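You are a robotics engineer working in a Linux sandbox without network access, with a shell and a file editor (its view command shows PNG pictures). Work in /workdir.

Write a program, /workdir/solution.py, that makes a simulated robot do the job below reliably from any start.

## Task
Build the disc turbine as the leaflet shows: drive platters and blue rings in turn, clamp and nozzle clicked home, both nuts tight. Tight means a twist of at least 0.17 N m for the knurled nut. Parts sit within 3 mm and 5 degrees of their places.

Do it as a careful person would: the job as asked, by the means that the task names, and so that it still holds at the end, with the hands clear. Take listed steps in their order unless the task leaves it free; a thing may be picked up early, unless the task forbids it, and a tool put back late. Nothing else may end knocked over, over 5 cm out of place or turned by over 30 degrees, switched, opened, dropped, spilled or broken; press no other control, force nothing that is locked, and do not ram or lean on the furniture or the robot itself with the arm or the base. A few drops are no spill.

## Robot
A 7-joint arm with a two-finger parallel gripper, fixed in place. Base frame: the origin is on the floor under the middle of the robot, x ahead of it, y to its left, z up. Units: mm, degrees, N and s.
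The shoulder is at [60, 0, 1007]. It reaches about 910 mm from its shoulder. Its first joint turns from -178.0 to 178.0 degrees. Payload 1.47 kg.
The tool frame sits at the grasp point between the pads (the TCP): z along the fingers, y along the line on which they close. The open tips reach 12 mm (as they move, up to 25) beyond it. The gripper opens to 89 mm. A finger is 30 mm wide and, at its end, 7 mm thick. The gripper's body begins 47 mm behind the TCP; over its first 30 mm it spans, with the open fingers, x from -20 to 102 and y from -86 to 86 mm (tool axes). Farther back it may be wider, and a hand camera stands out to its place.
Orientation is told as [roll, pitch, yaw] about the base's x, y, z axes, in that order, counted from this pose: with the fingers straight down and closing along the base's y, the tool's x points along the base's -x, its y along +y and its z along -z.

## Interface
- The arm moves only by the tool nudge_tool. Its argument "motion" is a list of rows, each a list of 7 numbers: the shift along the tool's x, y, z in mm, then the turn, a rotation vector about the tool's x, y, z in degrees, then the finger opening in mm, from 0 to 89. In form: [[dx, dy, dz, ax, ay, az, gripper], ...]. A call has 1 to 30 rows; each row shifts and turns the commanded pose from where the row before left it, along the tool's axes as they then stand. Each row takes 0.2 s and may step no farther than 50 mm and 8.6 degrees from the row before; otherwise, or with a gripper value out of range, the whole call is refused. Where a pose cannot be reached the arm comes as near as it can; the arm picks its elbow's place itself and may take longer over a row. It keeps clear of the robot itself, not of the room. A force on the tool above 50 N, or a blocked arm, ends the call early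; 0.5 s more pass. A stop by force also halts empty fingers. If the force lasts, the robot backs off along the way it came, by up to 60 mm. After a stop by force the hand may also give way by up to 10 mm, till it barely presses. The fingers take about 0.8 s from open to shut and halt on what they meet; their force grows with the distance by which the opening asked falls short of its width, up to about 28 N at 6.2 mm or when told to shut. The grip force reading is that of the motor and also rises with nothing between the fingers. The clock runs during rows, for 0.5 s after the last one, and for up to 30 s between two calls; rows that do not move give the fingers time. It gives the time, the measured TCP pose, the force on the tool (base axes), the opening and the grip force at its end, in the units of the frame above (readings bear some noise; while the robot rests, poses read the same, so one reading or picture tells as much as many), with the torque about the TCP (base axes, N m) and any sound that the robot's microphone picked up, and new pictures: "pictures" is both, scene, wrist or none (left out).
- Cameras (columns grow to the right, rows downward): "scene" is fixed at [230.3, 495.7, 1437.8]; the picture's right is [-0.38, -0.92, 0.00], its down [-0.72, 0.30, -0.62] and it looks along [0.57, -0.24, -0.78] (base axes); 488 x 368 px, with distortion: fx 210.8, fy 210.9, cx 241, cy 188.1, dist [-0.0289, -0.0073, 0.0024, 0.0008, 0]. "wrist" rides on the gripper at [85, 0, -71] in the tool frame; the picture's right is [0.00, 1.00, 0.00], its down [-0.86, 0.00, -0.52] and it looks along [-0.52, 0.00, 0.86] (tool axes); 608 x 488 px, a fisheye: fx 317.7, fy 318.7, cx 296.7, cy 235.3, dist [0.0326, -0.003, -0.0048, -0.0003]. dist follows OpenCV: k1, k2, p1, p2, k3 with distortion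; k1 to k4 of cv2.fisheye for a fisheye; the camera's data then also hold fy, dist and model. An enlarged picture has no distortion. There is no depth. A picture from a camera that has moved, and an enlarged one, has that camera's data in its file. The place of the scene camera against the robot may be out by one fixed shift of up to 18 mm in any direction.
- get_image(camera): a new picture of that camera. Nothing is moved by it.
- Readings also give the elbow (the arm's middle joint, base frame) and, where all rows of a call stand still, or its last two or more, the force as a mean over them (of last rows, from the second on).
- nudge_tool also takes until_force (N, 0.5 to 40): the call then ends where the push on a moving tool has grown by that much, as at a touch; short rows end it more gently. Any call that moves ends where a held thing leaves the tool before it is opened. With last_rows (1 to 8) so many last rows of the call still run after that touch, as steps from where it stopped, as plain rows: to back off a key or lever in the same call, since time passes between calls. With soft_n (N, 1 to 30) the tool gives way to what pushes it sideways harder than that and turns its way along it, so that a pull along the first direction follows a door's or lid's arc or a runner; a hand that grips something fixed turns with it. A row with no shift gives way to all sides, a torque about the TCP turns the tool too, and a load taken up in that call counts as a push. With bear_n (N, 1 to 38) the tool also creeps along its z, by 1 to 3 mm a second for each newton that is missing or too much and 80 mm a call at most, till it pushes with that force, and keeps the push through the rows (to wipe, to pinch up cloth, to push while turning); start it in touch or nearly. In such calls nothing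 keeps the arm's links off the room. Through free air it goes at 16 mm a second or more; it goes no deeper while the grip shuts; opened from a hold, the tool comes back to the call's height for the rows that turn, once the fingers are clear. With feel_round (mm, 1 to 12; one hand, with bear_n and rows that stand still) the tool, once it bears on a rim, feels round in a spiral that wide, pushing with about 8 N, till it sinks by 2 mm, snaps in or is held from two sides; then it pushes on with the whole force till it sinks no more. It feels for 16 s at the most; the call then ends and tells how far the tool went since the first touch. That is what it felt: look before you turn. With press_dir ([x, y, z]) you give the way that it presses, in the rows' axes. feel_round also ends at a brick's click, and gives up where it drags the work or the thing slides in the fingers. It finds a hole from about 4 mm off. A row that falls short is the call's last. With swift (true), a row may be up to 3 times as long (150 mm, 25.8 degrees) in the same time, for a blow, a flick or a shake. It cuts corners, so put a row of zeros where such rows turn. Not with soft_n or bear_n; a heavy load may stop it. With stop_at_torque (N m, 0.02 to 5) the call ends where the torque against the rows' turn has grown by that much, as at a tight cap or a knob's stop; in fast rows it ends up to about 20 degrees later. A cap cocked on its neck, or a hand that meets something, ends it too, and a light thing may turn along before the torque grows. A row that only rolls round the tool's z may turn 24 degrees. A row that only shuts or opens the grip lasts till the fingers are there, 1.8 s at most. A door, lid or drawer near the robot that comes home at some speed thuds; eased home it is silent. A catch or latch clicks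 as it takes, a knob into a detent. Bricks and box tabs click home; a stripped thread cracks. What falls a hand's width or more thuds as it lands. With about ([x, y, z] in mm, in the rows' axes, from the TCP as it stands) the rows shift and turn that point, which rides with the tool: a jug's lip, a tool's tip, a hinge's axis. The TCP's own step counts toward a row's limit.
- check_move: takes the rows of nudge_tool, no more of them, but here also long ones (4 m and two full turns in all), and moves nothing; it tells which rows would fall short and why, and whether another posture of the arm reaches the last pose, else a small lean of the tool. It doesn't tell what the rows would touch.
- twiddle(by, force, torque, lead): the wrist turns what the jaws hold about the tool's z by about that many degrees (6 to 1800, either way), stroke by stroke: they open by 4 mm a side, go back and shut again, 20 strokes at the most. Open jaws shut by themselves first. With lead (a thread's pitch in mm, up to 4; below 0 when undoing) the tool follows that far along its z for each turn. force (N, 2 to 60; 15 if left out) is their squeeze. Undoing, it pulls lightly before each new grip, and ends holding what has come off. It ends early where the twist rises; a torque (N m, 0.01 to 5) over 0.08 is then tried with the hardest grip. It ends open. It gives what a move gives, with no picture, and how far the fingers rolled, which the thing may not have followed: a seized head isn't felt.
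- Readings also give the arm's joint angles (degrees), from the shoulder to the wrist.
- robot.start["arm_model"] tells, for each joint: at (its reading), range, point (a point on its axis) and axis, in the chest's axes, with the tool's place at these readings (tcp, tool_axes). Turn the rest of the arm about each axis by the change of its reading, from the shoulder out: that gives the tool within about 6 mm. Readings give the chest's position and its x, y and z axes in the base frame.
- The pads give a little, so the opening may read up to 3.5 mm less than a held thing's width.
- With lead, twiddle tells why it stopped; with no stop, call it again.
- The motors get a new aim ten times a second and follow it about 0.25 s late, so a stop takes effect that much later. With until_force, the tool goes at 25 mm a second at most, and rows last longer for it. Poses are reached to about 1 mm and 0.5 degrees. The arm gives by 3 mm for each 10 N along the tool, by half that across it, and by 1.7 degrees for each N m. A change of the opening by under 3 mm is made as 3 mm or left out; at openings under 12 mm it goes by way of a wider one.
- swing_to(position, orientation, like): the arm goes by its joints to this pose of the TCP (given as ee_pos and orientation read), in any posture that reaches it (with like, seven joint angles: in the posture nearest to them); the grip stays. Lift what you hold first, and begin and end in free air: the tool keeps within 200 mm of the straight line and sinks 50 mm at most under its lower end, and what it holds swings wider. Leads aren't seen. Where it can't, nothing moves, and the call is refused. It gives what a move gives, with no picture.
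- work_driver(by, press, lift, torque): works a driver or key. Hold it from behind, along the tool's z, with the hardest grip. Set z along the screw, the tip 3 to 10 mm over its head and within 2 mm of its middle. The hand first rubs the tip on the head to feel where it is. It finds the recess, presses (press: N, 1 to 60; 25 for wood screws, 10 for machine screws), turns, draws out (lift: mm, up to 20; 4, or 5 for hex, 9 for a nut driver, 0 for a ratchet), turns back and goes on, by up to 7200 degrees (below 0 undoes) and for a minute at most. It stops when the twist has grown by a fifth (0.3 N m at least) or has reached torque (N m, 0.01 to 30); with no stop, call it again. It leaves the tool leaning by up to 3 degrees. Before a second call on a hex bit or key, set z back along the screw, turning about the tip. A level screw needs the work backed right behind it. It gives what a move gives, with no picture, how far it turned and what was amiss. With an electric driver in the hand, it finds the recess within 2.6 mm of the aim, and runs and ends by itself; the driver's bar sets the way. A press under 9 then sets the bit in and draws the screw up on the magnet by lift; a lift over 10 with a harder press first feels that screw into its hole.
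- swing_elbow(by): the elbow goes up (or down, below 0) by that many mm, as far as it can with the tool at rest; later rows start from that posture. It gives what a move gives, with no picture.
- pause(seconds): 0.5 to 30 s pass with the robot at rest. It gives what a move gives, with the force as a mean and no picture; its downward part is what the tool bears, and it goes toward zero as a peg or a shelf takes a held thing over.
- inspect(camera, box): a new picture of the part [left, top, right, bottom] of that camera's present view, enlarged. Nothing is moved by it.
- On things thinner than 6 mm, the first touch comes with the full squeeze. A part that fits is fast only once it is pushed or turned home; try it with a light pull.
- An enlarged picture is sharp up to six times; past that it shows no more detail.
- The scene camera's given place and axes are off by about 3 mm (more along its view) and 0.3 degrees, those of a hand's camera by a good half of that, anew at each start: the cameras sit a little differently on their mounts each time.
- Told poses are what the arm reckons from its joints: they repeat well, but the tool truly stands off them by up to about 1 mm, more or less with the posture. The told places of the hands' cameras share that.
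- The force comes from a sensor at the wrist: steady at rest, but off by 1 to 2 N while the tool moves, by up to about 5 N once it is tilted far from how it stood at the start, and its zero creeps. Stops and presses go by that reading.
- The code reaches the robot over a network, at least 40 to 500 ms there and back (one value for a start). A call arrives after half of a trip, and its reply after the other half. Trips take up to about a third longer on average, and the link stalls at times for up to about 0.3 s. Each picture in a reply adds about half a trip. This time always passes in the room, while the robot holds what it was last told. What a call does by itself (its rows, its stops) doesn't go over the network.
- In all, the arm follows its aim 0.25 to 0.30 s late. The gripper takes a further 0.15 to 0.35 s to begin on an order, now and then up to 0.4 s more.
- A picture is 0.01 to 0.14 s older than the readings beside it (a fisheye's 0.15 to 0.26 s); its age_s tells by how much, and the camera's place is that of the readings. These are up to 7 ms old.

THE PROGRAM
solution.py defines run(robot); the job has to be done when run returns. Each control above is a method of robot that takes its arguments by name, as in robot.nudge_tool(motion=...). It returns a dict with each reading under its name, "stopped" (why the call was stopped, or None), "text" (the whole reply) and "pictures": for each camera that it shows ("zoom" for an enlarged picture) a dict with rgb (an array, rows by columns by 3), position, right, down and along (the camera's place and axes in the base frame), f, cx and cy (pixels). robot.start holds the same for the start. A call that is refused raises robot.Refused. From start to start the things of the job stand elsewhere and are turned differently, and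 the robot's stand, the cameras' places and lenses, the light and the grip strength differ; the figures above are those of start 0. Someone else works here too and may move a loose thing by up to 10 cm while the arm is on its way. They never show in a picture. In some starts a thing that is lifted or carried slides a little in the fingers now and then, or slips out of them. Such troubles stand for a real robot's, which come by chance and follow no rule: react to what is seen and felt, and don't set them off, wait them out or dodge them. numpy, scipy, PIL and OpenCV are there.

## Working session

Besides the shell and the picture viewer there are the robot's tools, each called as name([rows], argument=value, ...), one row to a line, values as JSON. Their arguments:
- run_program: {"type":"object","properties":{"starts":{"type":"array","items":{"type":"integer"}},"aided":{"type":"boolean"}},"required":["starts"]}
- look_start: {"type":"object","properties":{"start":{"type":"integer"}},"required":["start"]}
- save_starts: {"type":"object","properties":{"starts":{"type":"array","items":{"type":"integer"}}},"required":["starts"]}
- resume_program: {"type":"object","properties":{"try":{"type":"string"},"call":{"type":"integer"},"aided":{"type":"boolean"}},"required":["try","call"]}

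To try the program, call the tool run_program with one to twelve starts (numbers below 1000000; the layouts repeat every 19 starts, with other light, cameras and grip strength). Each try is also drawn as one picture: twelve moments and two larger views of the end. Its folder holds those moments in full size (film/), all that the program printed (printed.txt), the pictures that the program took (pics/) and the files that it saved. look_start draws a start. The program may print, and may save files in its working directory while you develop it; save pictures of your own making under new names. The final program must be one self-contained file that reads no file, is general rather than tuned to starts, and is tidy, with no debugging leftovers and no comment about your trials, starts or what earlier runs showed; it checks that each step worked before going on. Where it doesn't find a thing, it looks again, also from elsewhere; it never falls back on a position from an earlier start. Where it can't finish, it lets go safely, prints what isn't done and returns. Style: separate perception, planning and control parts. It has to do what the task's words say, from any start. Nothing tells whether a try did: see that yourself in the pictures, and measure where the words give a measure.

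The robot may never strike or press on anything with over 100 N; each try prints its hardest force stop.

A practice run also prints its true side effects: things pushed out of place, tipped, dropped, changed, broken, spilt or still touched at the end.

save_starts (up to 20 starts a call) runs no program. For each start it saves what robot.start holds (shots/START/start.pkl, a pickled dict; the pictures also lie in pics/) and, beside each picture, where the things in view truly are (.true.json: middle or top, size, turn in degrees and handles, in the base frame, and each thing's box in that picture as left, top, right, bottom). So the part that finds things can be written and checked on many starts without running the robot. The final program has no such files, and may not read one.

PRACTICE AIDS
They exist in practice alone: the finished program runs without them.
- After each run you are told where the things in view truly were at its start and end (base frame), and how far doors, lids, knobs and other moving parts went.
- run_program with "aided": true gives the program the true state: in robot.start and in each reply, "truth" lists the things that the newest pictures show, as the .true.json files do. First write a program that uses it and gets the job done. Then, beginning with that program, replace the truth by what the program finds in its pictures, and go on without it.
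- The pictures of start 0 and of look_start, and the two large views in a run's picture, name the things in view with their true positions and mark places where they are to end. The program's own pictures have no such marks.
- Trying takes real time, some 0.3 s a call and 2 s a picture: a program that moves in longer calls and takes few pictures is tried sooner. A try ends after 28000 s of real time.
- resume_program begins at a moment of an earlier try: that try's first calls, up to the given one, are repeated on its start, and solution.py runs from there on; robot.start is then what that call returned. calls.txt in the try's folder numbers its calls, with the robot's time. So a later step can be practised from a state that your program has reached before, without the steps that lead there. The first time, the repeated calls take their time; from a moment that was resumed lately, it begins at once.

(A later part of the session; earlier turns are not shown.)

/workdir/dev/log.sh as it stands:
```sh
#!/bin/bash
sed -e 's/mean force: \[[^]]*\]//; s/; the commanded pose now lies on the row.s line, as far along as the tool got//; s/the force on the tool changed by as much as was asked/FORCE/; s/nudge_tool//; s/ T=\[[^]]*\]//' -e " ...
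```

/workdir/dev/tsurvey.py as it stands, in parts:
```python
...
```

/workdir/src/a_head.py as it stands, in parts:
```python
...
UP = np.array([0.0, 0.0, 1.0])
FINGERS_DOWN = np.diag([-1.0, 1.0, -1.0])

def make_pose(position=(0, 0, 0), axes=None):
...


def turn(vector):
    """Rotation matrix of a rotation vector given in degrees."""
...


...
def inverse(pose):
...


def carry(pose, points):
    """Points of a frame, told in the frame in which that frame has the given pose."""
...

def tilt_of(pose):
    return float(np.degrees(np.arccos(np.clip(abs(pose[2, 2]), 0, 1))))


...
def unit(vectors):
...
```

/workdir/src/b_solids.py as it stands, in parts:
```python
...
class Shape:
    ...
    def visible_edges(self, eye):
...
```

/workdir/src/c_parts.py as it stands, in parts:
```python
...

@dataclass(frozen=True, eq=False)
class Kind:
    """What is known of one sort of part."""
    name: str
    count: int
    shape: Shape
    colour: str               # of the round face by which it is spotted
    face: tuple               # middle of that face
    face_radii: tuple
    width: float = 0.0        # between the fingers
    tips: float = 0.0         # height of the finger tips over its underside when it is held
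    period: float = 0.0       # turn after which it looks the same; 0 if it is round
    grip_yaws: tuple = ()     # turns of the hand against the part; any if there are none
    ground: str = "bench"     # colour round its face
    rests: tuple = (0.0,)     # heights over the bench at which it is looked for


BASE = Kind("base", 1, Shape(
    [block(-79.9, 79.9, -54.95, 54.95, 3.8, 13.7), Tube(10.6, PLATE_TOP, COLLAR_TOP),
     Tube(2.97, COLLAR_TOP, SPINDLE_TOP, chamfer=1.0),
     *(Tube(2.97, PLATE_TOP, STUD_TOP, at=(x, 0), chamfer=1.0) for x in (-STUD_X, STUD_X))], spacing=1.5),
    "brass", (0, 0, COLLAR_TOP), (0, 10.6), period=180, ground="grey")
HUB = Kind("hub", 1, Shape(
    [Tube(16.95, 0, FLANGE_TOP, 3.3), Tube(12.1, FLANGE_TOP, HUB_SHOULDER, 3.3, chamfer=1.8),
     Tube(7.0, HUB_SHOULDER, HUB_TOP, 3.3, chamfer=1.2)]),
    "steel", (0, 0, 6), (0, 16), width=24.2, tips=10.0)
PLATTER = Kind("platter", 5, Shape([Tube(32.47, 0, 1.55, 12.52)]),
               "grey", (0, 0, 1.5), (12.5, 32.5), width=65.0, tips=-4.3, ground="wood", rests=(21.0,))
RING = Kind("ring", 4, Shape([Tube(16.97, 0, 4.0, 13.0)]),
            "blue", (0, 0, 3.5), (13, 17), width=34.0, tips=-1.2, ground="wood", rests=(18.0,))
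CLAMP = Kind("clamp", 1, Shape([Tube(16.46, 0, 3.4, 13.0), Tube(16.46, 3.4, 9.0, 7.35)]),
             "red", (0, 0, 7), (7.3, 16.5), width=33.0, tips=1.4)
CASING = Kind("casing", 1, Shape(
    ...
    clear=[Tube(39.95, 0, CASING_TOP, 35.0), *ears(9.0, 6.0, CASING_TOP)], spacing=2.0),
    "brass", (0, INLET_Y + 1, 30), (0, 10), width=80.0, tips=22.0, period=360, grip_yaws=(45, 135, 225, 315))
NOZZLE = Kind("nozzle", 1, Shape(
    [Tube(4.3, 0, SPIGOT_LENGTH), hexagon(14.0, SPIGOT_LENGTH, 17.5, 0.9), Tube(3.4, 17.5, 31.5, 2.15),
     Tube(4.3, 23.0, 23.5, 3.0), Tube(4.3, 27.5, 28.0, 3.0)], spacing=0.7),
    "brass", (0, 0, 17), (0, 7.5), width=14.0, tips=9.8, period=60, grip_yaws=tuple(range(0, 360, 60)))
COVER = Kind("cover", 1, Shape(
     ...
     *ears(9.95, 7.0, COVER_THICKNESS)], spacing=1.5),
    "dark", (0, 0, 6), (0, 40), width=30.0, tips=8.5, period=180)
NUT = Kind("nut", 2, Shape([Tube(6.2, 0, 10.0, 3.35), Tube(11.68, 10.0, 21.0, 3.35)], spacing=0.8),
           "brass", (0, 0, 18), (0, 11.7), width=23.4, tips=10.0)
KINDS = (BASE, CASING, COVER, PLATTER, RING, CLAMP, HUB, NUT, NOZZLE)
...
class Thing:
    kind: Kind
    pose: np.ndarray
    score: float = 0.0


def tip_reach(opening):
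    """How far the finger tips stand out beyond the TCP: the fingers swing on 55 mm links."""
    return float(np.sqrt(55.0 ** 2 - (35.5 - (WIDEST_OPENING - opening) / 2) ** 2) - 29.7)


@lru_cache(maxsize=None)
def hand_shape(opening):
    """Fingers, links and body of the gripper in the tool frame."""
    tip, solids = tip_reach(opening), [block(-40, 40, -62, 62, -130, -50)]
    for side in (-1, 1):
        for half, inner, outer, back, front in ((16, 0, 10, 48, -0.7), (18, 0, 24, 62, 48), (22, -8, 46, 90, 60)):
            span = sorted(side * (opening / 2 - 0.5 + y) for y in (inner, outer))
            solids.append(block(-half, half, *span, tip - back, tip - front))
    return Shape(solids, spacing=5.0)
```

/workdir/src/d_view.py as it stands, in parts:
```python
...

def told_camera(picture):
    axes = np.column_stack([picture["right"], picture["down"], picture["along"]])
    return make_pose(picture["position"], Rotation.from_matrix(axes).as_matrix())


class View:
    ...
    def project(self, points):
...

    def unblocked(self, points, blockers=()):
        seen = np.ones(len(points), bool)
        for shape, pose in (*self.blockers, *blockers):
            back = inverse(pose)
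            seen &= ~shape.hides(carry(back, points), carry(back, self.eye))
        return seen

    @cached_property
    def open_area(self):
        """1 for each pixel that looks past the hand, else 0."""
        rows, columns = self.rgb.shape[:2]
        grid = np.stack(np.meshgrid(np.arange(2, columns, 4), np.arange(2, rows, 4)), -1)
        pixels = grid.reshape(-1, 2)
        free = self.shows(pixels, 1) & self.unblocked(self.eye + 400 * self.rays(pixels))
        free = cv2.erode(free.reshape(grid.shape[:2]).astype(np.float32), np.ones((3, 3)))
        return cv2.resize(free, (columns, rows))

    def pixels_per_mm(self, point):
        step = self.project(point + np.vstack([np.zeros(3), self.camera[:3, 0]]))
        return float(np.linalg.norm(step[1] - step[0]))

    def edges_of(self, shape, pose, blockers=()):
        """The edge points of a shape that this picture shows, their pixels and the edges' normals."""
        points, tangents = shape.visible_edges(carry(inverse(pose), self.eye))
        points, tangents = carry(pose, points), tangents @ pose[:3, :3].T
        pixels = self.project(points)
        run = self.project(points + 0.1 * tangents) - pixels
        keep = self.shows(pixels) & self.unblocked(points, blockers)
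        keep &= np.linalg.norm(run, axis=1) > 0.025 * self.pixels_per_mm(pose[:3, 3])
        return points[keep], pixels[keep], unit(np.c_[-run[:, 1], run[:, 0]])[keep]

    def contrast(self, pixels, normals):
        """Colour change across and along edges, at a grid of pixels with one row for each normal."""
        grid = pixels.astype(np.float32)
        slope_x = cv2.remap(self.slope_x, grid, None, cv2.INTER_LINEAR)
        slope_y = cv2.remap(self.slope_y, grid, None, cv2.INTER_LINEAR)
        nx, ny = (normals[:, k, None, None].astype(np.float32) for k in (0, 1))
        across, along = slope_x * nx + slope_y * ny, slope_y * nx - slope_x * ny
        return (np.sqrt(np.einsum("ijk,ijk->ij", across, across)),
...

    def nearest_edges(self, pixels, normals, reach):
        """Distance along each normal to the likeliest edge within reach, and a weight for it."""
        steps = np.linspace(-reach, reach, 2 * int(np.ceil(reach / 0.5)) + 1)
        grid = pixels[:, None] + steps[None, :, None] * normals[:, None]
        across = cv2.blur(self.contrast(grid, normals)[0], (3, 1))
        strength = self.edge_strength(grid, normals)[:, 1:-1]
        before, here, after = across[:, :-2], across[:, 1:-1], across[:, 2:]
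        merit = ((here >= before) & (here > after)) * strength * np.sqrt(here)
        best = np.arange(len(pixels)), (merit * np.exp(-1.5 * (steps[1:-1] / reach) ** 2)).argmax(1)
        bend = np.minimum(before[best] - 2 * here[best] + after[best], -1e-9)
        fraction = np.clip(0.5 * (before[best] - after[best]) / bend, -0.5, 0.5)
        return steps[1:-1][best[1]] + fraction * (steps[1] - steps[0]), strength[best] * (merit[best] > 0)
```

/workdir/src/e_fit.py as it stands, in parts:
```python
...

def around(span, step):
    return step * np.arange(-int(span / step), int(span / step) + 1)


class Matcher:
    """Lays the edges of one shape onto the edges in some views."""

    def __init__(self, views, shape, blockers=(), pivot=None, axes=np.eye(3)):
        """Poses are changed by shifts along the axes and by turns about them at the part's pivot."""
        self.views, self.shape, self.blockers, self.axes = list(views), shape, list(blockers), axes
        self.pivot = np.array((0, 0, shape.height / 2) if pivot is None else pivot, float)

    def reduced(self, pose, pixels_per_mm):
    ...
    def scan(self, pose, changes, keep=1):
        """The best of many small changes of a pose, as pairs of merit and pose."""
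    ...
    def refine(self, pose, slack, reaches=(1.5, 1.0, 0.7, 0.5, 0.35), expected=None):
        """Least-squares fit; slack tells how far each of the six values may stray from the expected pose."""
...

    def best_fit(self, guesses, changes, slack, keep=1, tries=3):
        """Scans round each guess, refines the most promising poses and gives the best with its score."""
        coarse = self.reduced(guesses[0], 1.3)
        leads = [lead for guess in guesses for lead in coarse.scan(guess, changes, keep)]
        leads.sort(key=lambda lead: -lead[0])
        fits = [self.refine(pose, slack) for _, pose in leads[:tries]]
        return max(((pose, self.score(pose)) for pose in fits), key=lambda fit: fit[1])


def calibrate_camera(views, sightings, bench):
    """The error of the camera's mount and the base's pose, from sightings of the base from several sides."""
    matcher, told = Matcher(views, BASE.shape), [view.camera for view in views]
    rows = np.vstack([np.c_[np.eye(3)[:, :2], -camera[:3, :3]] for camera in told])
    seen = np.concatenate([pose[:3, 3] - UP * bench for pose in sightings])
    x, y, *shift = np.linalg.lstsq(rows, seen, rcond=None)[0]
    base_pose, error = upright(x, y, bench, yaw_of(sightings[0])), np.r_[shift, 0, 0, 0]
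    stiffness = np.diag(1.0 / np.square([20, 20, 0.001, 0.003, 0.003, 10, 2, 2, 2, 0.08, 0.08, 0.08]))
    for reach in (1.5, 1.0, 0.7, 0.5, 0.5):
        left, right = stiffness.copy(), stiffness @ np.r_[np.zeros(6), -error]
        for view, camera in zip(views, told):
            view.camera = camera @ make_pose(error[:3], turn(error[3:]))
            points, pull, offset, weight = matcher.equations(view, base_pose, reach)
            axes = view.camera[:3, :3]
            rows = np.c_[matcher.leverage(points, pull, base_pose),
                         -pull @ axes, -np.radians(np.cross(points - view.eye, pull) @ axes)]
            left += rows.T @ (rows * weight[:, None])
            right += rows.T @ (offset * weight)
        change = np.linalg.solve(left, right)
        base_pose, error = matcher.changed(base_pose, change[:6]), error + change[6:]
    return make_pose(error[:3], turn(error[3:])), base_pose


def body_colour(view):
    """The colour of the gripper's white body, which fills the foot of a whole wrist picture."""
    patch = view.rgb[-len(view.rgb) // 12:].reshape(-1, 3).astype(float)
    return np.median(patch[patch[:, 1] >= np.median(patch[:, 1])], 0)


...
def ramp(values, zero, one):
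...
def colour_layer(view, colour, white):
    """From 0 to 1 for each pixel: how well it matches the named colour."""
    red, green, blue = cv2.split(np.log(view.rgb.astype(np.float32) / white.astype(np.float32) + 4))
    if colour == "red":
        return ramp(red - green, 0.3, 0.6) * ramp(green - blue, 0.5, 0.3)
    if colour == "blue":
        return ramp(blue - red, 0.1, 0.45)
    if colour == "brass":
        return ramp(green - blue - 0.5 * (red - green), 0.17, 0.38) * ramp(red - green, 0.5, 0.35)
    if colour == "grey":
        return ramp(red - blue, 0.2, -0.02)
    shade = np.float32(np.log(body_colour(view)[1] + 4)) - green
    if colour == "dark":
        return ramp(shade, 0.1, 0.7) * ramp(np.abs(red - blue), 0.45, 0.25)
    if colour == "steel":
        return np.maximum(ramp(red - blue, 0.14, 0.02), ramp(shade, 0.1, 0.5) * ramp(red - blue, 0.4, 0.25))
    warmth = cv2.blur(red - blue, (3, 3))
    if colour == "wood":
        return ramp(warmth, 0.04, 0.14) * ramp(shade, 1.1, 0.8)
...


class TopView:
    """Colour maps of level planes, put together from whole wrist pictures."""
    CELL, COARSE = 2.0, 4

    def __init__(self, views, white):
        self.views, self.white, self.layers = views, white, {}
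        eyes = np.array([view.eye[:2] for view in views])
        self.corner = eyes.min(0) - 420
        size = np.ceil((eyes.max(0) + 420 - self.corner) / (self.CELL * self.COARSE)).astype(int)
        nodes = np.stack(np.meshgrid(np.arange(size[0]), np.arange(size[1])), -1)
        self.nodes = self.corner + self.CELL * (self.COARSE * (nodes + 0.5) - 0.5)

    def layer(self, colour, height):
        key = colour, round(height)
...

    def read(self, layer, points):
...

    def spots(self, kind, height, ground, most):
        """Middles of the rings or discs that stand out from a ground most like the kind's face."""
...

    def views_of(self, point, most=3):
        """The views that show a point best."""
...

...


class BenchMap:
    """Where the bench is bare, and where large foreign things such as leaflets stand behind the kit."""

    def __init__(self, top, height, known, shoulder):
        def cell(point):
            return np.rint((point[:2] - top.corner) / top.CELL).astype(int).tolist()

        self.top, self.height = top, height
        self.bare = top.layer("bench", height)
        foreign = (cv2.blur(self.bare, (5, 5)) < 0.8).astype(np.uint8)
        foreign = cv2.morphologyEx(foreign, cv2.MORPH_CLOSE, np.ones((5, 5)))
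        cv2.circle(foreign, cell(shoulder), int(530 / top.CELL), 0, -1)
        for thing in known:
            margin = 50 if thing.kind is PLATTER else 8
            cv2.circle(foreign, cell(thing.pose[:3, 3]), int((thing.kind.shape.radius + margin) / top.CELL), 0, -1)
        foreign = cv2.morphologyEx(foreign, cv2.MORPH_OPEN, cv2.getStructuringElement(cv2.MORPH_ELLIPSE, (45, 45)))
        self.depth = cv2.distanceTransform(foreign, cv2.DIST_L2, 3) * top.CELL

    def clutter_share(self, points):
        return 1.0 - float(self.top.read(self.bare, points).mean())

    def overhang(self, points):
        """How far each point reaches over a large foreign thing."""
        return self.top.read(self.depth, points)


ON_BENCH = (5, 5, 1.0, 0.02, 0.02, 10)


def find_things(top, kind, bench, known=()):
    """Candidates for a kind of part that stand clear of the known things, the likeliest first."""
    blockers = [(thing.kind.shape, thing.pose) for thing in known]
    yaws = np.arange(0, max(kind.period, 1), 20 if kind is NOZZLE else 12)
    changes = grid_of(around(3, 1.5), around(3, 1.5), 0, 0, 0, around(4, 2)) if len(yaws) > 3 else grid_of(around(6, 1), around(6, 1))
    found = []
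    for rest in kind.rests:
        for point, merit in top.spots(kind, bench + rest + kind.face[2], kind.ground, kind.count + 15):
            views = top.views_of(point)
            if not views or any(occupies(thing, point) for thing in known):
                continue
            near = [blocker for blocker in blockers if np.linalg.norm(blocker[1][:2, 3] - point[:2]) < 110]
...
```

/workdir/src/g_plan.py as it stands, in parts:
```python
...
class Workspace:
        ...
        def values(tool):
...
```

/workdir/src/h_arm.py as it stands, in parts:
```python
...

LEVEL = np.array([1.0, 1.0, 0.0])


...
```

```bash
cd /workdir && grep '^L\|^cwd\|^row\|^stop' runs/013_start39/printed.txt | tr -s ' ' | cut -c1-150
```

```text
cwd /workdir/runs/013_start39
L 330 55 60 237 [ 32 16 -20 122 33 94 -159] [ 177. 52. 1276.] 1.0
L 330 55 90 328 [ 29 2 -24 140 47 79 -148] [ 122. 10. 1298.] 0.3
L 330 55 120 435 [ 30 -17 -25 160 63 57 -137] [ 38. -38. 1301.] 0.3
L 330 55 150 533 [ 33 -34 -12 175 99 29 -133] [ -37. -77. 1277.] 0.2
L 330 55 180 552 [ 20 -37 27 172 165 13 -148] [ -77. -24. 1270.] 0.6
row 3 (row 3: the arm would meet the robot's body; short by 0.0 mm and 5.0 degrees)
L 330 55 210 533 [ 5 -42 53 168 175 8 -135] [-115. 27. 1246.] 0.5
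row 2 (row 2: the arm would meet the robot's body; short by 0.0 mm and 5.0 degrees)
L 330 55 240 435 [ 5 -42 53 168 175 8 -135] [-115. 27. 1246.] 0.4
row 2 (row 2: the arm would meet the robot's body; short by 0.0 mm and 5.0 degrees)
L 330 55 270 328 [ 5 -42 53 168 175 8 -135] [-115. 27. 1246.] 0.4
row 2 (row 2: the arm would meet the robot's body; short by 0.0 mm and 5.0 degrees)
L 330 55 300 237 [ 5 -42 53 168 175 8 -135] [-115. 27. 1246.] 0.4
row 2 (row 2: the arm would meet the robot's body; short by 0.0 mm and 5.0 degrees)
L 330 55 330 176 [ 5 -42 53 168 175 8 -135] [-115. 27. 1246.] 0.4
row 3 (row 3: the arm would meet the robot's body; short by 0.0 mm and 3.0 degrees)
L 330 55 180 552 [ 10 -40 46 171 165 12 -133] [-107. 10. 1254.] 0.6
L 330 55 30 176 [ 25 23 -2 109 16 101 -167] [ 209. 67. 1256.] 0.4
L back [ 24 -21 11 153 5 47 -94]
L 450 55 90 226 [ 18 19 -6 118 52 79 -141] [ 198. 39. 1268.] 0.9
L 450 55 120 334 [ 20 4 -6 139 74 58 -136] [ 131. 20. 1295.] 0.8
L 450 55 150 418 [ 25 -6 1 151 111 34 -140] [ 78. 10. 1304.] 0.6
L 450 55 180 439 [ -38 -45 84 154 145 32 -107] [ -68. 166. 1218.] 0.3
L 450 55 210 418 [-45 -50 101 138 155 -3 -86] [ -69. 200. 1186.] 0.6
L 450 55 240 334 [-68 -50 121 113 156 -38 -72] [ 12. 240. 1176.] 0.5
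L 450 55 270 226 [-94 -58 136 83 164 -70 -64] [ 114. 265. 1131.] 0.9
L 450 55 180 439 [-91 -13 123 166 -10 -50 15] [ 105. 94. 1286.] 0.7
L back [-109 -40 124 94 -144 -65 60]
L 330 -35 60 427 [ -43 -50 82 135 -153 -39 48] [ -63. 187. 1203.] 0.8
L 330 -35 90 350 [ -61 -63 89 121 -147 -60 68] [ -22. 252. 1142.] 0.5
L 330 -35 120 284 [ -76 -71 91 108 -143 -79 87] [ 46. 282. 1101.] 0.6
L 330 -35 150 239 [ -90 -72 95 100 -141 -92 109] [ 112. 279. 1095.] 0.7
L 330 -35 180 223 [-104 -60 111 96 -143 -95 140] [ 173. 242. 1138.] 0.7
L 330 -35 210 239 [-114 -53 117 101 -138 -94 162] [ 202. 210. 1164.] 0.5
L 330 -35 240 284 [-114 -52 111 112 -125 -95 176] [ 203. 201. 1174.] 0.9
row 2 (row 2: joint 6, 7 at its end (1 is at the shoulder); short by 2.0 mm and 5.0 degrees)
L 330 -35 270 350 [-113 -52 110 115 -124 -94 175] [ 201. 201. 1175.] 2.5
row 2 (row 2: joint 6, 7 at its end (1 is at the shoulder); short by 2.0 mm and 5.0 degrees)
L 330 -35 300 427 [-113 -51 109 116 -123 -94 176] [ 200. 201. 1176.] 4.2
row 2 (row 2: joint 6, 7 at its end (1 is at the shoulder); short by 3.0 mm and 5.0 degrees)
L 330 -35 330 493 [-113 -52 108 118 -121 -95 175] [ 200. 204. 1173.] 6.8
L 330 -35 180 223 [-108 -55 119 95 -148 -92 146] [ 180. 228. 1156.] 0.7
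L 330 -35 30 493 [ -20 -33 60 148 -159 -21 20] [ -54. 91. 1267.] 0.5
L back [ -76 -37 90 126 -137 -61 44]
L 480 -35 60 291 [ -77 -59 97 102 -142 -49 42] [ 52. 261. 1150.] 1.1
L 480 -35 90 215 [ -91 -74 94 80 -139 -75 70] [ 117. 282. 1083.] 0.8
L 480 -35 120 144 [-115 -73 118 47 -155 -95 110] [ 222. 242. 1070.] 1.3
row 2 (row 2: joint 5, 6 at its end (1 is at the shoulder); short by 2.0 mm and 5.0 degrees)
L 480 -35 150 95 [-122 -68 144 44 -176 -95 123] [ 238. 227. 1080.] 2.4
row 2 (row 2: joint 5, 6 at its end (1 is at the shoulder); short by 1.0 mm and 4.0 degrees)
L 480 -35 180 77 [-122 -66 143 45 -175 -94 124] [ 236. 227. 1085.] 4.7
row 2 (row 2: joint 5, 6 at its end (1 is at the shoulder); short by 1.0 mm and 5.0 degrees)
L 480 -35 210 95 [-122 -67 143 45 -175 -94 124] [ 236. 227. 1085.] 5.4
row 2 (row 2: joint 5, 6 at its end (1 is at the shoulder); short by 1.0 mm and 5.0 degrees)
L 480 -35 240 144 [-121 -66 143 46 -175 -94 124] [ 236. 227. 1086.] 7.1
row 2 (row 2: joint 5, 6 at its end (1 is at the shoulder); short by 1.0 mm and 5.0 degrees)
L 480 -35 270 215 [-122 -67 143 45 -175 -95 125] [ 237. 226. 1084.] 7.0
row 2 (row 2: joint 5, 6 at its end (1 is at the shoulder); short by 1.0 mm and 5.0 degrees)
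L 480 -35 300 291 [-121 -66 143 46 -174 -95 126] [ 236. 227. 1087.] 8.9
row 2 (row 2: joint 5, 6 at its end (1 is at the shoulder); short by 1.0 mm and 5.0 degrees)
L 480 -35 330 350 [-121 -66 143 47 -174 -94 126] [ 235. 227. 1089.] 9.4
row 2 (row 2: joint 5, 6 at its end (1 is at the shoulder); short by 1.0 mm and 5.0 degrees)
L 480 -35 180 77 [-121 -66 142 47 -174 -95 126] [ 235. 226. 1089.] 10.3
L 480 -35 30 350 [ -79 -26 116 116 -176 -23 38] [ 77. 158. 1259.] 0.9
L back [-111 -50 118 84 -135 -73 58]
```

```bash
cd /workdir && for s in 008_start0 009_start25 009_start27; do grep -B4 'fit base' runs/$s/printed.txt | grep 'fit base' | sed 's/ change.*//; s/ *fit base score//; s/ tilt.*//' | tr -s ' ' > /tmp/$s.txt; done; paste /tmp/008_start0.txt /tmp/009_start25.txt /tmp/009_start27.txt | tail -19;  dev/log.sh runs/009_start25 | sed 's/ J=\[[^]]*\]//' | awk '/== clamp/{f=1} /== casing/{f=0} f' | sed -n '14,30p' | cut -c1-150
```

```text
 0.60 at [421.16 277.12 737.53] yaw 137.5	 0.65 at [410.1 397.64 737.7 ] yaw 129.6	 0.72 at [ 529.42 -138.4 739.85] yaw 97.1
 0.82 at [422.34 276.78 738.65] yaw 137.4	 0.80 at [408.4 395.11 739.65] yaw 129.6	 0.78 at [ 530.52 -139.16 739.17] yaw 97.1
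 0.77 at [422.32 276.93 738.43] yaw 137.5	 0.73 at [408.49 395.15 739.68] yaw 129.7	 0.74 at [ 530.86 -138.87 739.12] yaw 97.1
 0.72 at [422.52 276.8 738.55] yaw 137.4	 0.76 at [408.39 395.13 739.72] yaw 129.6	 0.83 at [ 530.52 -138.99 739.01] yaw 97.1
 0.81 at [422.42 276.81 738.53] yaw 137.5	 0.79 at [408.43 395.06 739.67] yaw 129.6	 0.80 at [ 530.61 -139.18 738.99] yaw 97.1
 0.79 at [422.34 276.71 738.6 ] yaw 137.5	 0.81 at [408.46 394.94 739.78] yaw 129.6	 0.81 at [ 530.77 -139.05 739.01] yaw 97.1
 0.74 at [422.44 276.96 738.5 ] yaw 137.4	 0.78 at [408.48 394.97 739.74] yaw 129.6	 0.79 at [ 530.56 -139.11 739.15] yaw 97.1
 0.75 at [422.53 276.68 738.46] yaw 137.4	 0.64 at [408.62 395.36 739.76] yaw 129.6	 0.77 at [ 530.59 -139.01 739.03] yaw 97.1
 0.84 at [422.22 276.75 738.57] yaw 137.5	 0.69 at [408.13 395.21 739.74] yaw 129.6	 0.64 at [ 530.59 -138.9 739.06] yaw 97.3
 0.62 at [422.43 276.58 738.57] yaw 137.4	 0.65 at [408.69 394.85 739.8 ] yaw 129.6	 0.69 at [ 530.47 -138.99 738.91] yaw 97.1
 0.82 at [422.37 276.58 738.68] yaw 137.4	 0.80 at [408.24 395.24 739.9 ] yaw 129.7	 0.79 at [ 530.45 -139.15 739.15] yaw 97.1
 0.78 at [422.34 276.75 738.47] yaw 137.5	 0.72 at [408.2 395.22 739.45] yaw 129.7	 0.71 at [ 530.49 -139.5 739.41] yaw 97.1
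 0.70 at [422.31 276.98 738.55] yaw 137.4	 0.65 at [408.49 394.91 739.7 ] yaw 129.6	 0.60 at [ 529.79 -138.88 738.81] yaw 96.9
 0.73 at [422.59 277.02 738.69] yaw 137.5	 0.58 at [408.59 394.78 739.97] yaw 129.6	 0.59 at [ 530.65 -138.96 739.48] yaw 97.1
 0.73 at [422.14 276.94 738.55] yaw 137.4	 0.68 at [409.13 393.98 739.91] yaw 129.6	 0.47 at [ 527.88 -139.43 739.31] yaw 97.0
 0.65 at [422.2 276.72 738.7 ] yaw 137.4	 0.77 at [408.89 395.1 739.66] yaw 129.6	 0.50 at [ 530.85 -139.51 739.13] yaw 96.7
 0.68 at [422.12 277.04 738.74] yaw 137.3	 0.79 at [408.49 394.91 739.68] yaw 129.7	 0.41 at [ 530.84 -139.83 739.22] yaw 96.5
	 0.47 at [408.52 394.93 739.56] yaw 129.5	 0.69 at [ 530.28 -139.37 739.39] yaw 96.8
		 0.68 at [ 530.35 -139.67 739.42] yaw 96.8
#215 r2 {4} t=396.5 p=[407.8,394.9,821.0] o=[-0.3,-0.2,132.1] F=[0.0,0.1,-0.5] w=32.8 
#216 r12 {16,uf: 7.0} t=398.9 p=[408.4,395.6,816.5] o=[-0.3,-0.2,132.1] F=[-0.3,-0.3,0.2] w=32.8 stopped in row 9: FORCE
 short by [0.18 0. 2.79]
#217 r7 {2} t=400.0 p=[407.8,395.2,816.4] o=[-0.5,-0.2,132.1] F=[0.5,0.0,2.6] w=32.8 
#218 r7 {2} t=401.0 p=[407.8,395.2,816.3] o=[-0.7,-0.2,132.2] F=[-0.1,0.4,6.9] w=32.8 
#219 r9 {2} t=402.1 p=[408.0,395.2,816.2] o=[-0.7,-0.3,132.2] F=[-1.1,-0.6,10.2] w=32.8 
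#220 r7 {2} t=403.1 p=[408.2,395.4,815.6] o=[-0.9,-0.3,132.2] F=[-0.7,-0.6,12.2] w=32.8 
#221 r7 {2} t=404.2 p=[408.4,395.4,814.4] o=[-1.1,-0.3,132.2] F=[-0.8,-0.8,15.0] w=32.8 
#222 r9 {2} t=405.3 p=[408.0,394.8,813.8] o=[-1.1,-0.3,132.2] F=[-0.1,-0.5,15.9] w=32.8 heard: snap
#223 r12 {4} t=406.7 p=[407.6,394.4,813.9] o=[-1.0,-0.3,132.1] F=[0.5,0.3,0.1] w=32.8 
#224 r7 {1} t=408.2 p=[407.3,394.6,814.7] o=[-1.0,-0.3,132.1] F=[0.2,-0.2,-0.2] w=45.7 
#225 r3 {7} t=410.2 p=[407.4,394.2,880.5] o=[-1.0,-0.3,132.1] F=[0.1,-0.2,-0.7] w=45.7 
 truth platter clamp [408,395,793,0] y57.0
 fit clamp score 0.93 at [408. 395.3 787.14] yaw 129.7 tilt 0.2 change [-0.29 0.26 -5.64 0.11 0.15 0. ]
 error [-0.3 0.27 1.36] 0.2
```

```bash
cd /workdir && cp -r src /tmp/src_v2 && python3 - <<'E'
import re
s=open('src/c_parts.py').read()
a=s.index("@dataclass(frozen=True, eq=False)"); b=s.index('BASE = Kind(')
s=s[:a]+'''@dataclass(frozen=True, eq=False)
class Kind:
    """What is known of one sort of part."""
    name: str
    count: int
    shape: Shape
    colour: str               # of the round face by which it is spotted
    face: tuple               # middle of that face
    face_radii: tuple
    width: float = 0.0        # between the fingers
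    waist: float = 0.0        # height over its underside at which it is gripped
    tips: float = 0.0         # height down to which the finger tips may reach
    period: float = 0.0       # turn after which it looks the same; 0 if it is round
    grip_yaws: tuple = ()     # turns of the hand against the part; any if there are none
    ground: str = "bench"     # colour round its face
    rest: float = 0.0         # height over the bench at which it waits
    likeness: float = 0.45    # score from which an enlarged picture is taken to show it
    steady: float = 45.0      # tilt from which it still drops back onto its underside

    @property
    def reversible(self):
        return len(self.shape.solids) == 1


'''+s[b:]
s=s.replace('period=180, ground="grey")','period=180, ground="grey", likeness=0.3)')
s=s.replace('width=24.2, tips=10.0)','width=24.2, waist=29.0, tips=10.0, steady=26)')
s=s.replace('''               "grey", (0, 0, 1.5), (12.5, 32.5), width=65.0, tips=-4.3, ground="wood", rests=(21.0,))''','''               "grey", (0, 0, 1.5), (12.5, 32.5), width=65.0, waist=0.8, tips=-4.3, ground="wood", rest=21.0)''')
s=s.replace('width=34.0, tips=-1.2, ground="wood", rests=(18.0,))','width=34.0, waist=2.0, tips=-1.2, ground="wood", rest=18.0)')
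s=s.replace('width=33.0, tips=1.4)','width=33.0, waist=5.0, tips=1.4)')
s=s.replace('''(0, 10), width=80.0, tips=22.0, period=360, grip_yaws=(45, 135, 225, 315))''','''(0, 10), width=80.0, waist=33.0, tips=22.0,
    period=360, grip_yaws=(45, 135, 225, 315), likeness=0.27)''')
s=s.replace('''(0, 7.5), width=14.0, tips=9.8, period=60, grip_yaws=tuple(range(0, 360, 60)))''','''(0, 7.5), width=14.0, waist=16.0, tips=9.8,
    period=60, grip_yaws=tuple(range(0, 360, 60)), likeness=0.36, steady=6)''')
s=s.replace('width=30.0, tips=8.5, period=180)','width=30.0, waist=17.0, tips=8.5, period=180, likeness=0.4)')
s=s.replace('width=23.4, tips=10.0)','width=23.4, waist=15.5, tips=10.0, steady=11)')
s=s.replace('''    score: float = 0.0

''','''    score: float = 0.0

    @property
    def face(self):
        return carry(self.pose, self.kind.face)

    @property
    def waist(self):
        return carry(self.pose, (0, 0, self.kind.waist))

    @property
    def heights(self):
        """Of its lowest and its highest point."""
        heights = carry(self.pose, self.kind.shape.points)[:, 2]
        return heights.min(), heights.max()

''',1)
open('src/c_parts.py','w').write(s)

s=open('src/a_head.py').read()
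s=s.replace('''def tilt_of(pose):
    return float(np.degrees(np.arccos(np.clip(abs(pose[2, 2]), 0, 1))))
''','''def angle_between(a, b):
    return float(np.degrees(np.arccos(np.clip(unit(a) @ unit(b), -1, 1))))


def angle_about(axis, a, b):
    """The turn about an axis that brings a to b, both being square to it."""
    return float(np.degrees(np.arctan2(np.cross(a, b) @ axis, a @ b)))


def tilt_of(part):
    return angle_between(part[:3, 2], UP)


def lean_of(tool):
    return angle_between(tool[:3, 2], -UP)
''')
s=s.replace("FINGERS_DOWN =","LEVEL = np.array([1.0, 1.0, 0.0])\nFINGERS_DOWN =")
s+='''def around(span, step):
    return step * np.arange(-int(span / step), int(span / step) + 1)


def grid_of(*axes):
    """All combinations of the values given for shift x, y, z and turn x, y, z."""
    axes = (*axes, *[0.0] * (6 - len(axes)))
    return np.stack(np.meshgrid(*axes, indexing="ij"), -1).reshape(-1, 6).astype(float)


'''
open('src/a_head.py','w').write(s)

s=open('src/d_view.py').read()
s=s.replace('''    def nearest_edges(self''','''    @cached_property
    def edge_maps(self):
        """The strength of the edges near each pixel, in one map for each direction of their normals."""
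        maps = []
        for nx, ny, _ in map(heading, np.arange(DIRECTIONS) * 180 / DIRECTIONS):
            across = np.linalg.norm(self.slope_x * nx + self.slope_y * ny, axis=2)
            along = np.linalg.norm(self.slope_y * nx - self.slope_x * ny, axis=2)
            strength = across ** 2 / (across ** 2 + (2.5 * along) ** 2 + (2.5 * self.grain) ** 2)
            maps.append(strength.astype(np.float32))
        return maps

    def response(self, shape, pose, pivot, pixels):
        """How well the edges of a shape would fit if its pivot lay on each of the pixels."""
        points, tangents = shape.visible_edges(carry(inverse(pose), self.eye))
        ends = self.project(carry(pose, np.stack([points, points + 0.1 * tangents])[:, ::1 + len(points) // 140]))
        run = ends[1] - ends[0]
        directions = np.rint(np.arctan2(run[:, 0], -run[:, 1]) / np.pi * DIRECTIONS).astype(int) % DIRECTIONS
        corner, size = pixels.min(0), np.ptp(pixels, axis=0) + 1
        middles = np.rint(ends[0] - self.project(pivot)) + corner + (size - 1) / 2
        total = sum(cv2.getRectSubPix(self.edge_maps[direction], size.tolist(), middle.tolist())
                    for direction, middle in zip(directions, middles))
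        return total[pixels[:, 1] - corner[1], pixels[:, 0] - corner[0]] / len(middles)

    def nearest_edges(self''')
s=s.replace('''

def told_camera''','''
DIRECTIONS = 12


def told_camera''',1)
open('src/d_view.py','w').write(s)

s=open('src/e_fit.py').read()
s=s[s.index('class Matcher:'):]
a=s.index('    def best_fit('); b=s.index('def calibrate_camera')
s=s[:a]+'''    def best_of(self, poses, slack, **options):
        """Refines each pose and gives the best with its score."""
        fits = [self.refine(pose, slack, **options) for pose in poses]
        return max(((pose, self.score(pose)) for pose in fits), key=lambda fit: fit[1])

    def best_fit(self, guesses, changes, slack, keep=1, tries=3, resolution=1.3):
        """Scans round each guess, refines the most promising poses and gives the best with its score."""
        coarse = self.reduced(guesses[0], resolution)
        leads = [lead for guess in guesses for lead in coarse.scan(guess, changes, keep)]
        leads.sort(key=lambda lead: -lead[0])
        return self.best_of([pose for _, pose in leads[:tries]], slack)

    def best_attitude(self, attitudes, places, cell, tries=24):
        """The best pose, with its score, among those with one of the attitudes and the pivot on one of the places."""
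        def posed(place, axes):
            return make_pose(place - axes @ self.pivot, axes)

        middle = places.mean(0)
        coarse, finer = (self.reduced(posed(middle, attitudes[0]), fineness / cell) for fineness in (1, 2))
        pixels = [np.rint(view.project(places)).astype(int) for view in coarse.views]
        leads = []
        for axes in attitudes:
            merit = np.prod([view.response(self.shape, posed(middle, axes), middle, at)
                             for view, at in zip(coarse.views, pixels)], 0)
            leads.append((merit.max(), posed(places[merit.argmax()], axes)))
        leads.sort(key=lambda lead: -lead[0])
        poses = [finer.refine(pose, ANYHOW, cell * np.array([2.5, 2, 1.5, 1, 1])) for _, pose in leads[:tries]]
        return self.best_of(sorted(poses, key=finer.score)[-6:], ANYHOW)


'''+s[b:]
s='''ON_BENCH, NEARBY, ANYHOW = (5, 5, 1.0, 0.02, 0.02, 10), (5, 5, 0.5, 1, 1, 10), (9, 9, 9, 20, 20, 20)


'''+s.replace('''ON_BENCH = (5, 5, 1.0, 0.02, 0.02, 10)


''','')
a=s.index('def body_colour')
open('src/e_fit.py','w').write(s[:a])
s=s[a:]
a=s.index('    def __init__(self, views, white):'); b=s.index('    def layer(')
s=s[:a]+'''    def __init__(self, views, white):
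        self.views, self.white, self.layers = views, white, {}
        size = np.array(self.SIZE) / (self.CELL * self.COARSE)
        nodes = np.stack(np.meshgrid(np.arange(size[0]), np.arange(size[1])), -1)
        self.nodes = self.CORNER + self.CELL * (self.COARSE * (nodes + 0.5) - 0.5)

'''+s[b:]
s=s.replace("    CELL, COARSE = 2.0, 4\n","    CELL, COARSE = 2.0, 4\n    CORNER, SIZE = np.array([-240.0, -960.0]), (1280, 1920)  # covers the reach of the arm\n").replace('.corner','.CORNER')
s=s.replace('''    if colour == "dark":''','''    if colour == "shade":
        return shade
    if colour == "dark":''')
a=s.index('    def spots('); b=s.index('    def views_of')
s=s[:a]+'''    def annulus(self, inner, outer):
        """A filter that gives the mean between two radii."""
        radius = np.hypot(*np.meshgrid(around(outer, self.CELL), around(outer, self.CELL)))
        inside = ((radius >= inner) & (radius <= outer)).astype(np.float32)
        return inside / inside.sum()

    def mean(self, layer, inner, outer):
        return cv2.filter2D(layer, -1, self.annulus(inner, outer))

    def blank(self, layer, point, radius):
        cell = np.rint((point[:2] - self.CORNER) / self.CELL).astype(int)
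        cv2.circle(layer, cell.tolist(), int(radius / self.CELL), 0, -1)

    def peaks(self, merit, height, apart, least, most):
        """Yields the highest points of a map with their values."""
        for _ in range(most):
            _, best, _, cell = cv2.minMaxLoc(merit)
            if best < least:
                return
            point = np.array([*(self.CORNER + self.CELL * np.array(cell)), height])
            yield point, best
            self.blank(merit, point, apart)

    def spots(self, kind, height, most):
        """Middles of the rings or discs that stand out from their ground most like the kind's face."""
        inner, outer = kind.face_radii
        ground = self.layer(kind.ground, height)
        contrast = (2 * self.layer(kind.colour, height) - ground) / 3
        if kind.ground == "bench":  # wider patches, such as the floor beyond the bench's edge, do not count
            contrast = cv2.morphologyEx(contrast, cv2.MORPH_TOPHAT, np.uint8(self.annulus(0, outer + 14) > 0))
        merit = self.mean(contrast, inner, outer) - self.mean(contrast, outer + 4, outer + 13)
        merit *= ramp(self.mean(ground, outer + 4, outer + 13), 0.1, 0.4)
        return self.peaks(merit, height, outer + 8, 0.2, most)

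    def changes(self, kind, height, earlier, known):
        """Places that have changed since an earlier top view and now have the kind's colour."""
        colour, outer = self.layer(kind.colour, height), kind.face_radii[1]
        changed = np.maximum(ramp(np.abs(self.layer("shade", height) - earlier.layer("shade", height)), 0.1, 0.3),
                             ramp(colour - earlier.layer(kind.colour, height), 0.1, 0.5))
        evidence = changed * (0.15 + colour)
        for thing in known:
            self.blank(evidence, thing.face, thing.kind.face_radii[1] * (thing.kind.colour in KIN.get(kind.colour)))
        return self.peaks(self.mean(evidence, 0, outer), height, outer + 15, 0.15, 4)

'''+s[b:]
s=s.replace("(thing.kind.colour in KIN.get(kind.colour))","alike(thing.kind, kind)")
s=s.replace('''class TopView:''','''def alike(kind, other):
    return kind.colour == other.colour or {kind.colour, other.colour} <= {"grey", "steel", "dark"}


class TopView:''')
a=s.index('class BenchMap:')
s=s[:a]+'''class BenchMap:
    """Where the bench is bare, and where large foreign things such as leaflets stand behind the kit."""

    def __init__(self, top, height, known, shoulder):
        self.top, self.height = top, height
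        self.bare = top.layer("bench", height)
        self.clearing = cv2.distanceTransform(np.uint8(cv2.blur(self.bare, (7, 7)) > 0.55), cv2.DIST_L2, 3) * top.CELL
        foreign = cv2.morphologyEx(np.uint8(cv2.blur(self.bare, (5, 5)) < 0.8), cv2.MORPH_CLOSE, np.ones((5, 5)))
        top.blank(foreign, shoulder, 530)
        for thing in known:
            top.blank(foreign, thing.pose[:3, 3], thing.kind.shape.radius + (50 if thing.kind is PLATTER else 8))
        foreign = cv2.morphologyEx(foreign, cv2.MORPH_OPEN, np.uint8(top.annulus(0, 45) > 0))
        self.depth = cv2.distanceTransform(foreign, cv2.DIST_L2, 3) * top.CELL

    def clutter(self, points):
        return 1.0 - self.top.read(self.bare, points)

    def elbow_room(self, points):
        """How far the bare bench stretches round each point."""
        return self.top.read(self.clearing, points)

    def overhang(self, points):
        """How far each point reaches over a large foreign thing."""
        return self.top.read(self.depth, points)


def occupies(thing, point):
    """Whether a point lies over the face by which a thing was spotted."""
    return np.linalg.norm((thing.face - point)[:2]) < thing.kind.face_radii[1] + 6


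def blockers_near(point, things):
    return [(thing.kind.shape, thing.pose) for thing in things if np.linalg.norm(thing.pose[:2, 3] - point[:2]) < 150]


def find_things(top, kind, bench, known=()):
    """Candidates for a kind of part that stand clear of the known things, the likeliest first."""
    yaws = np.arange(0, max(kind.period, 1), 20 if kind is NOZZLE else 12)
    shifts, turns = (around(3, 1.5), around(4, 2)) if len(yaws) > 3 else (around(6, 1), 0)
    changes, found = grid_of(shifts, shifts, 0, 0, 0, turns), []
    for point, merit in top.spots(kind, bench + kind.rest + kind.face[2], kind.count + 15):
        views = top.views_of(point)
        if views and not any(occupies(thing, point) for thing in known):
            guesses = [make_pose(point, turn((0, 0, yaw))) @ make_pose(np.negative(kind.face)) for yaw in yaws]
            matcher = Matcher(views, kind.shape, blockers_near(point, known), kind.face)
            pose, score = matcher.best_fit(guesses, changes, ON_BENCH, tries=2)
            found.append(Thing(kind, pose, score * min(merit / 0.6, 1.0)))
    distinct = []
    for thing in sorted(found, key=lambda thing: -thing.score):
        if not any(occupies(other, thing.face) for other in distinct):
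            distinct.append(thing)
    return distinct


'''
open('src/e_map.py','w').write(s)
E
python3 dev/tsurvey.py 2>&1 | tail -22
```

```text
Traceback (most recent call last):
  File "/workdir/dev/tsurvey.py", line 10, in <module>
    c=find_things(top,k,740,known); known+=[t for t in c[:k.count] if t.score>.18]
  File "/workdir/src/e_map.py", line 177, in find_things
    matcher = Matcher(views, kind.shape, blockers_near(point, known), kind.face)
                                         ~~~~~~~~~~~~~^^^^^^^^^^^^^^
  File "/workdir/src/f_eyes.py", line 49, in blockers_near
    if other is not thing and flat_distance(other.pose, thing.pose) < 150]
                                                        ^^^^^^^^^^
AttributeError: 'numpy.ndarray' object has no attribute 'pose'
```

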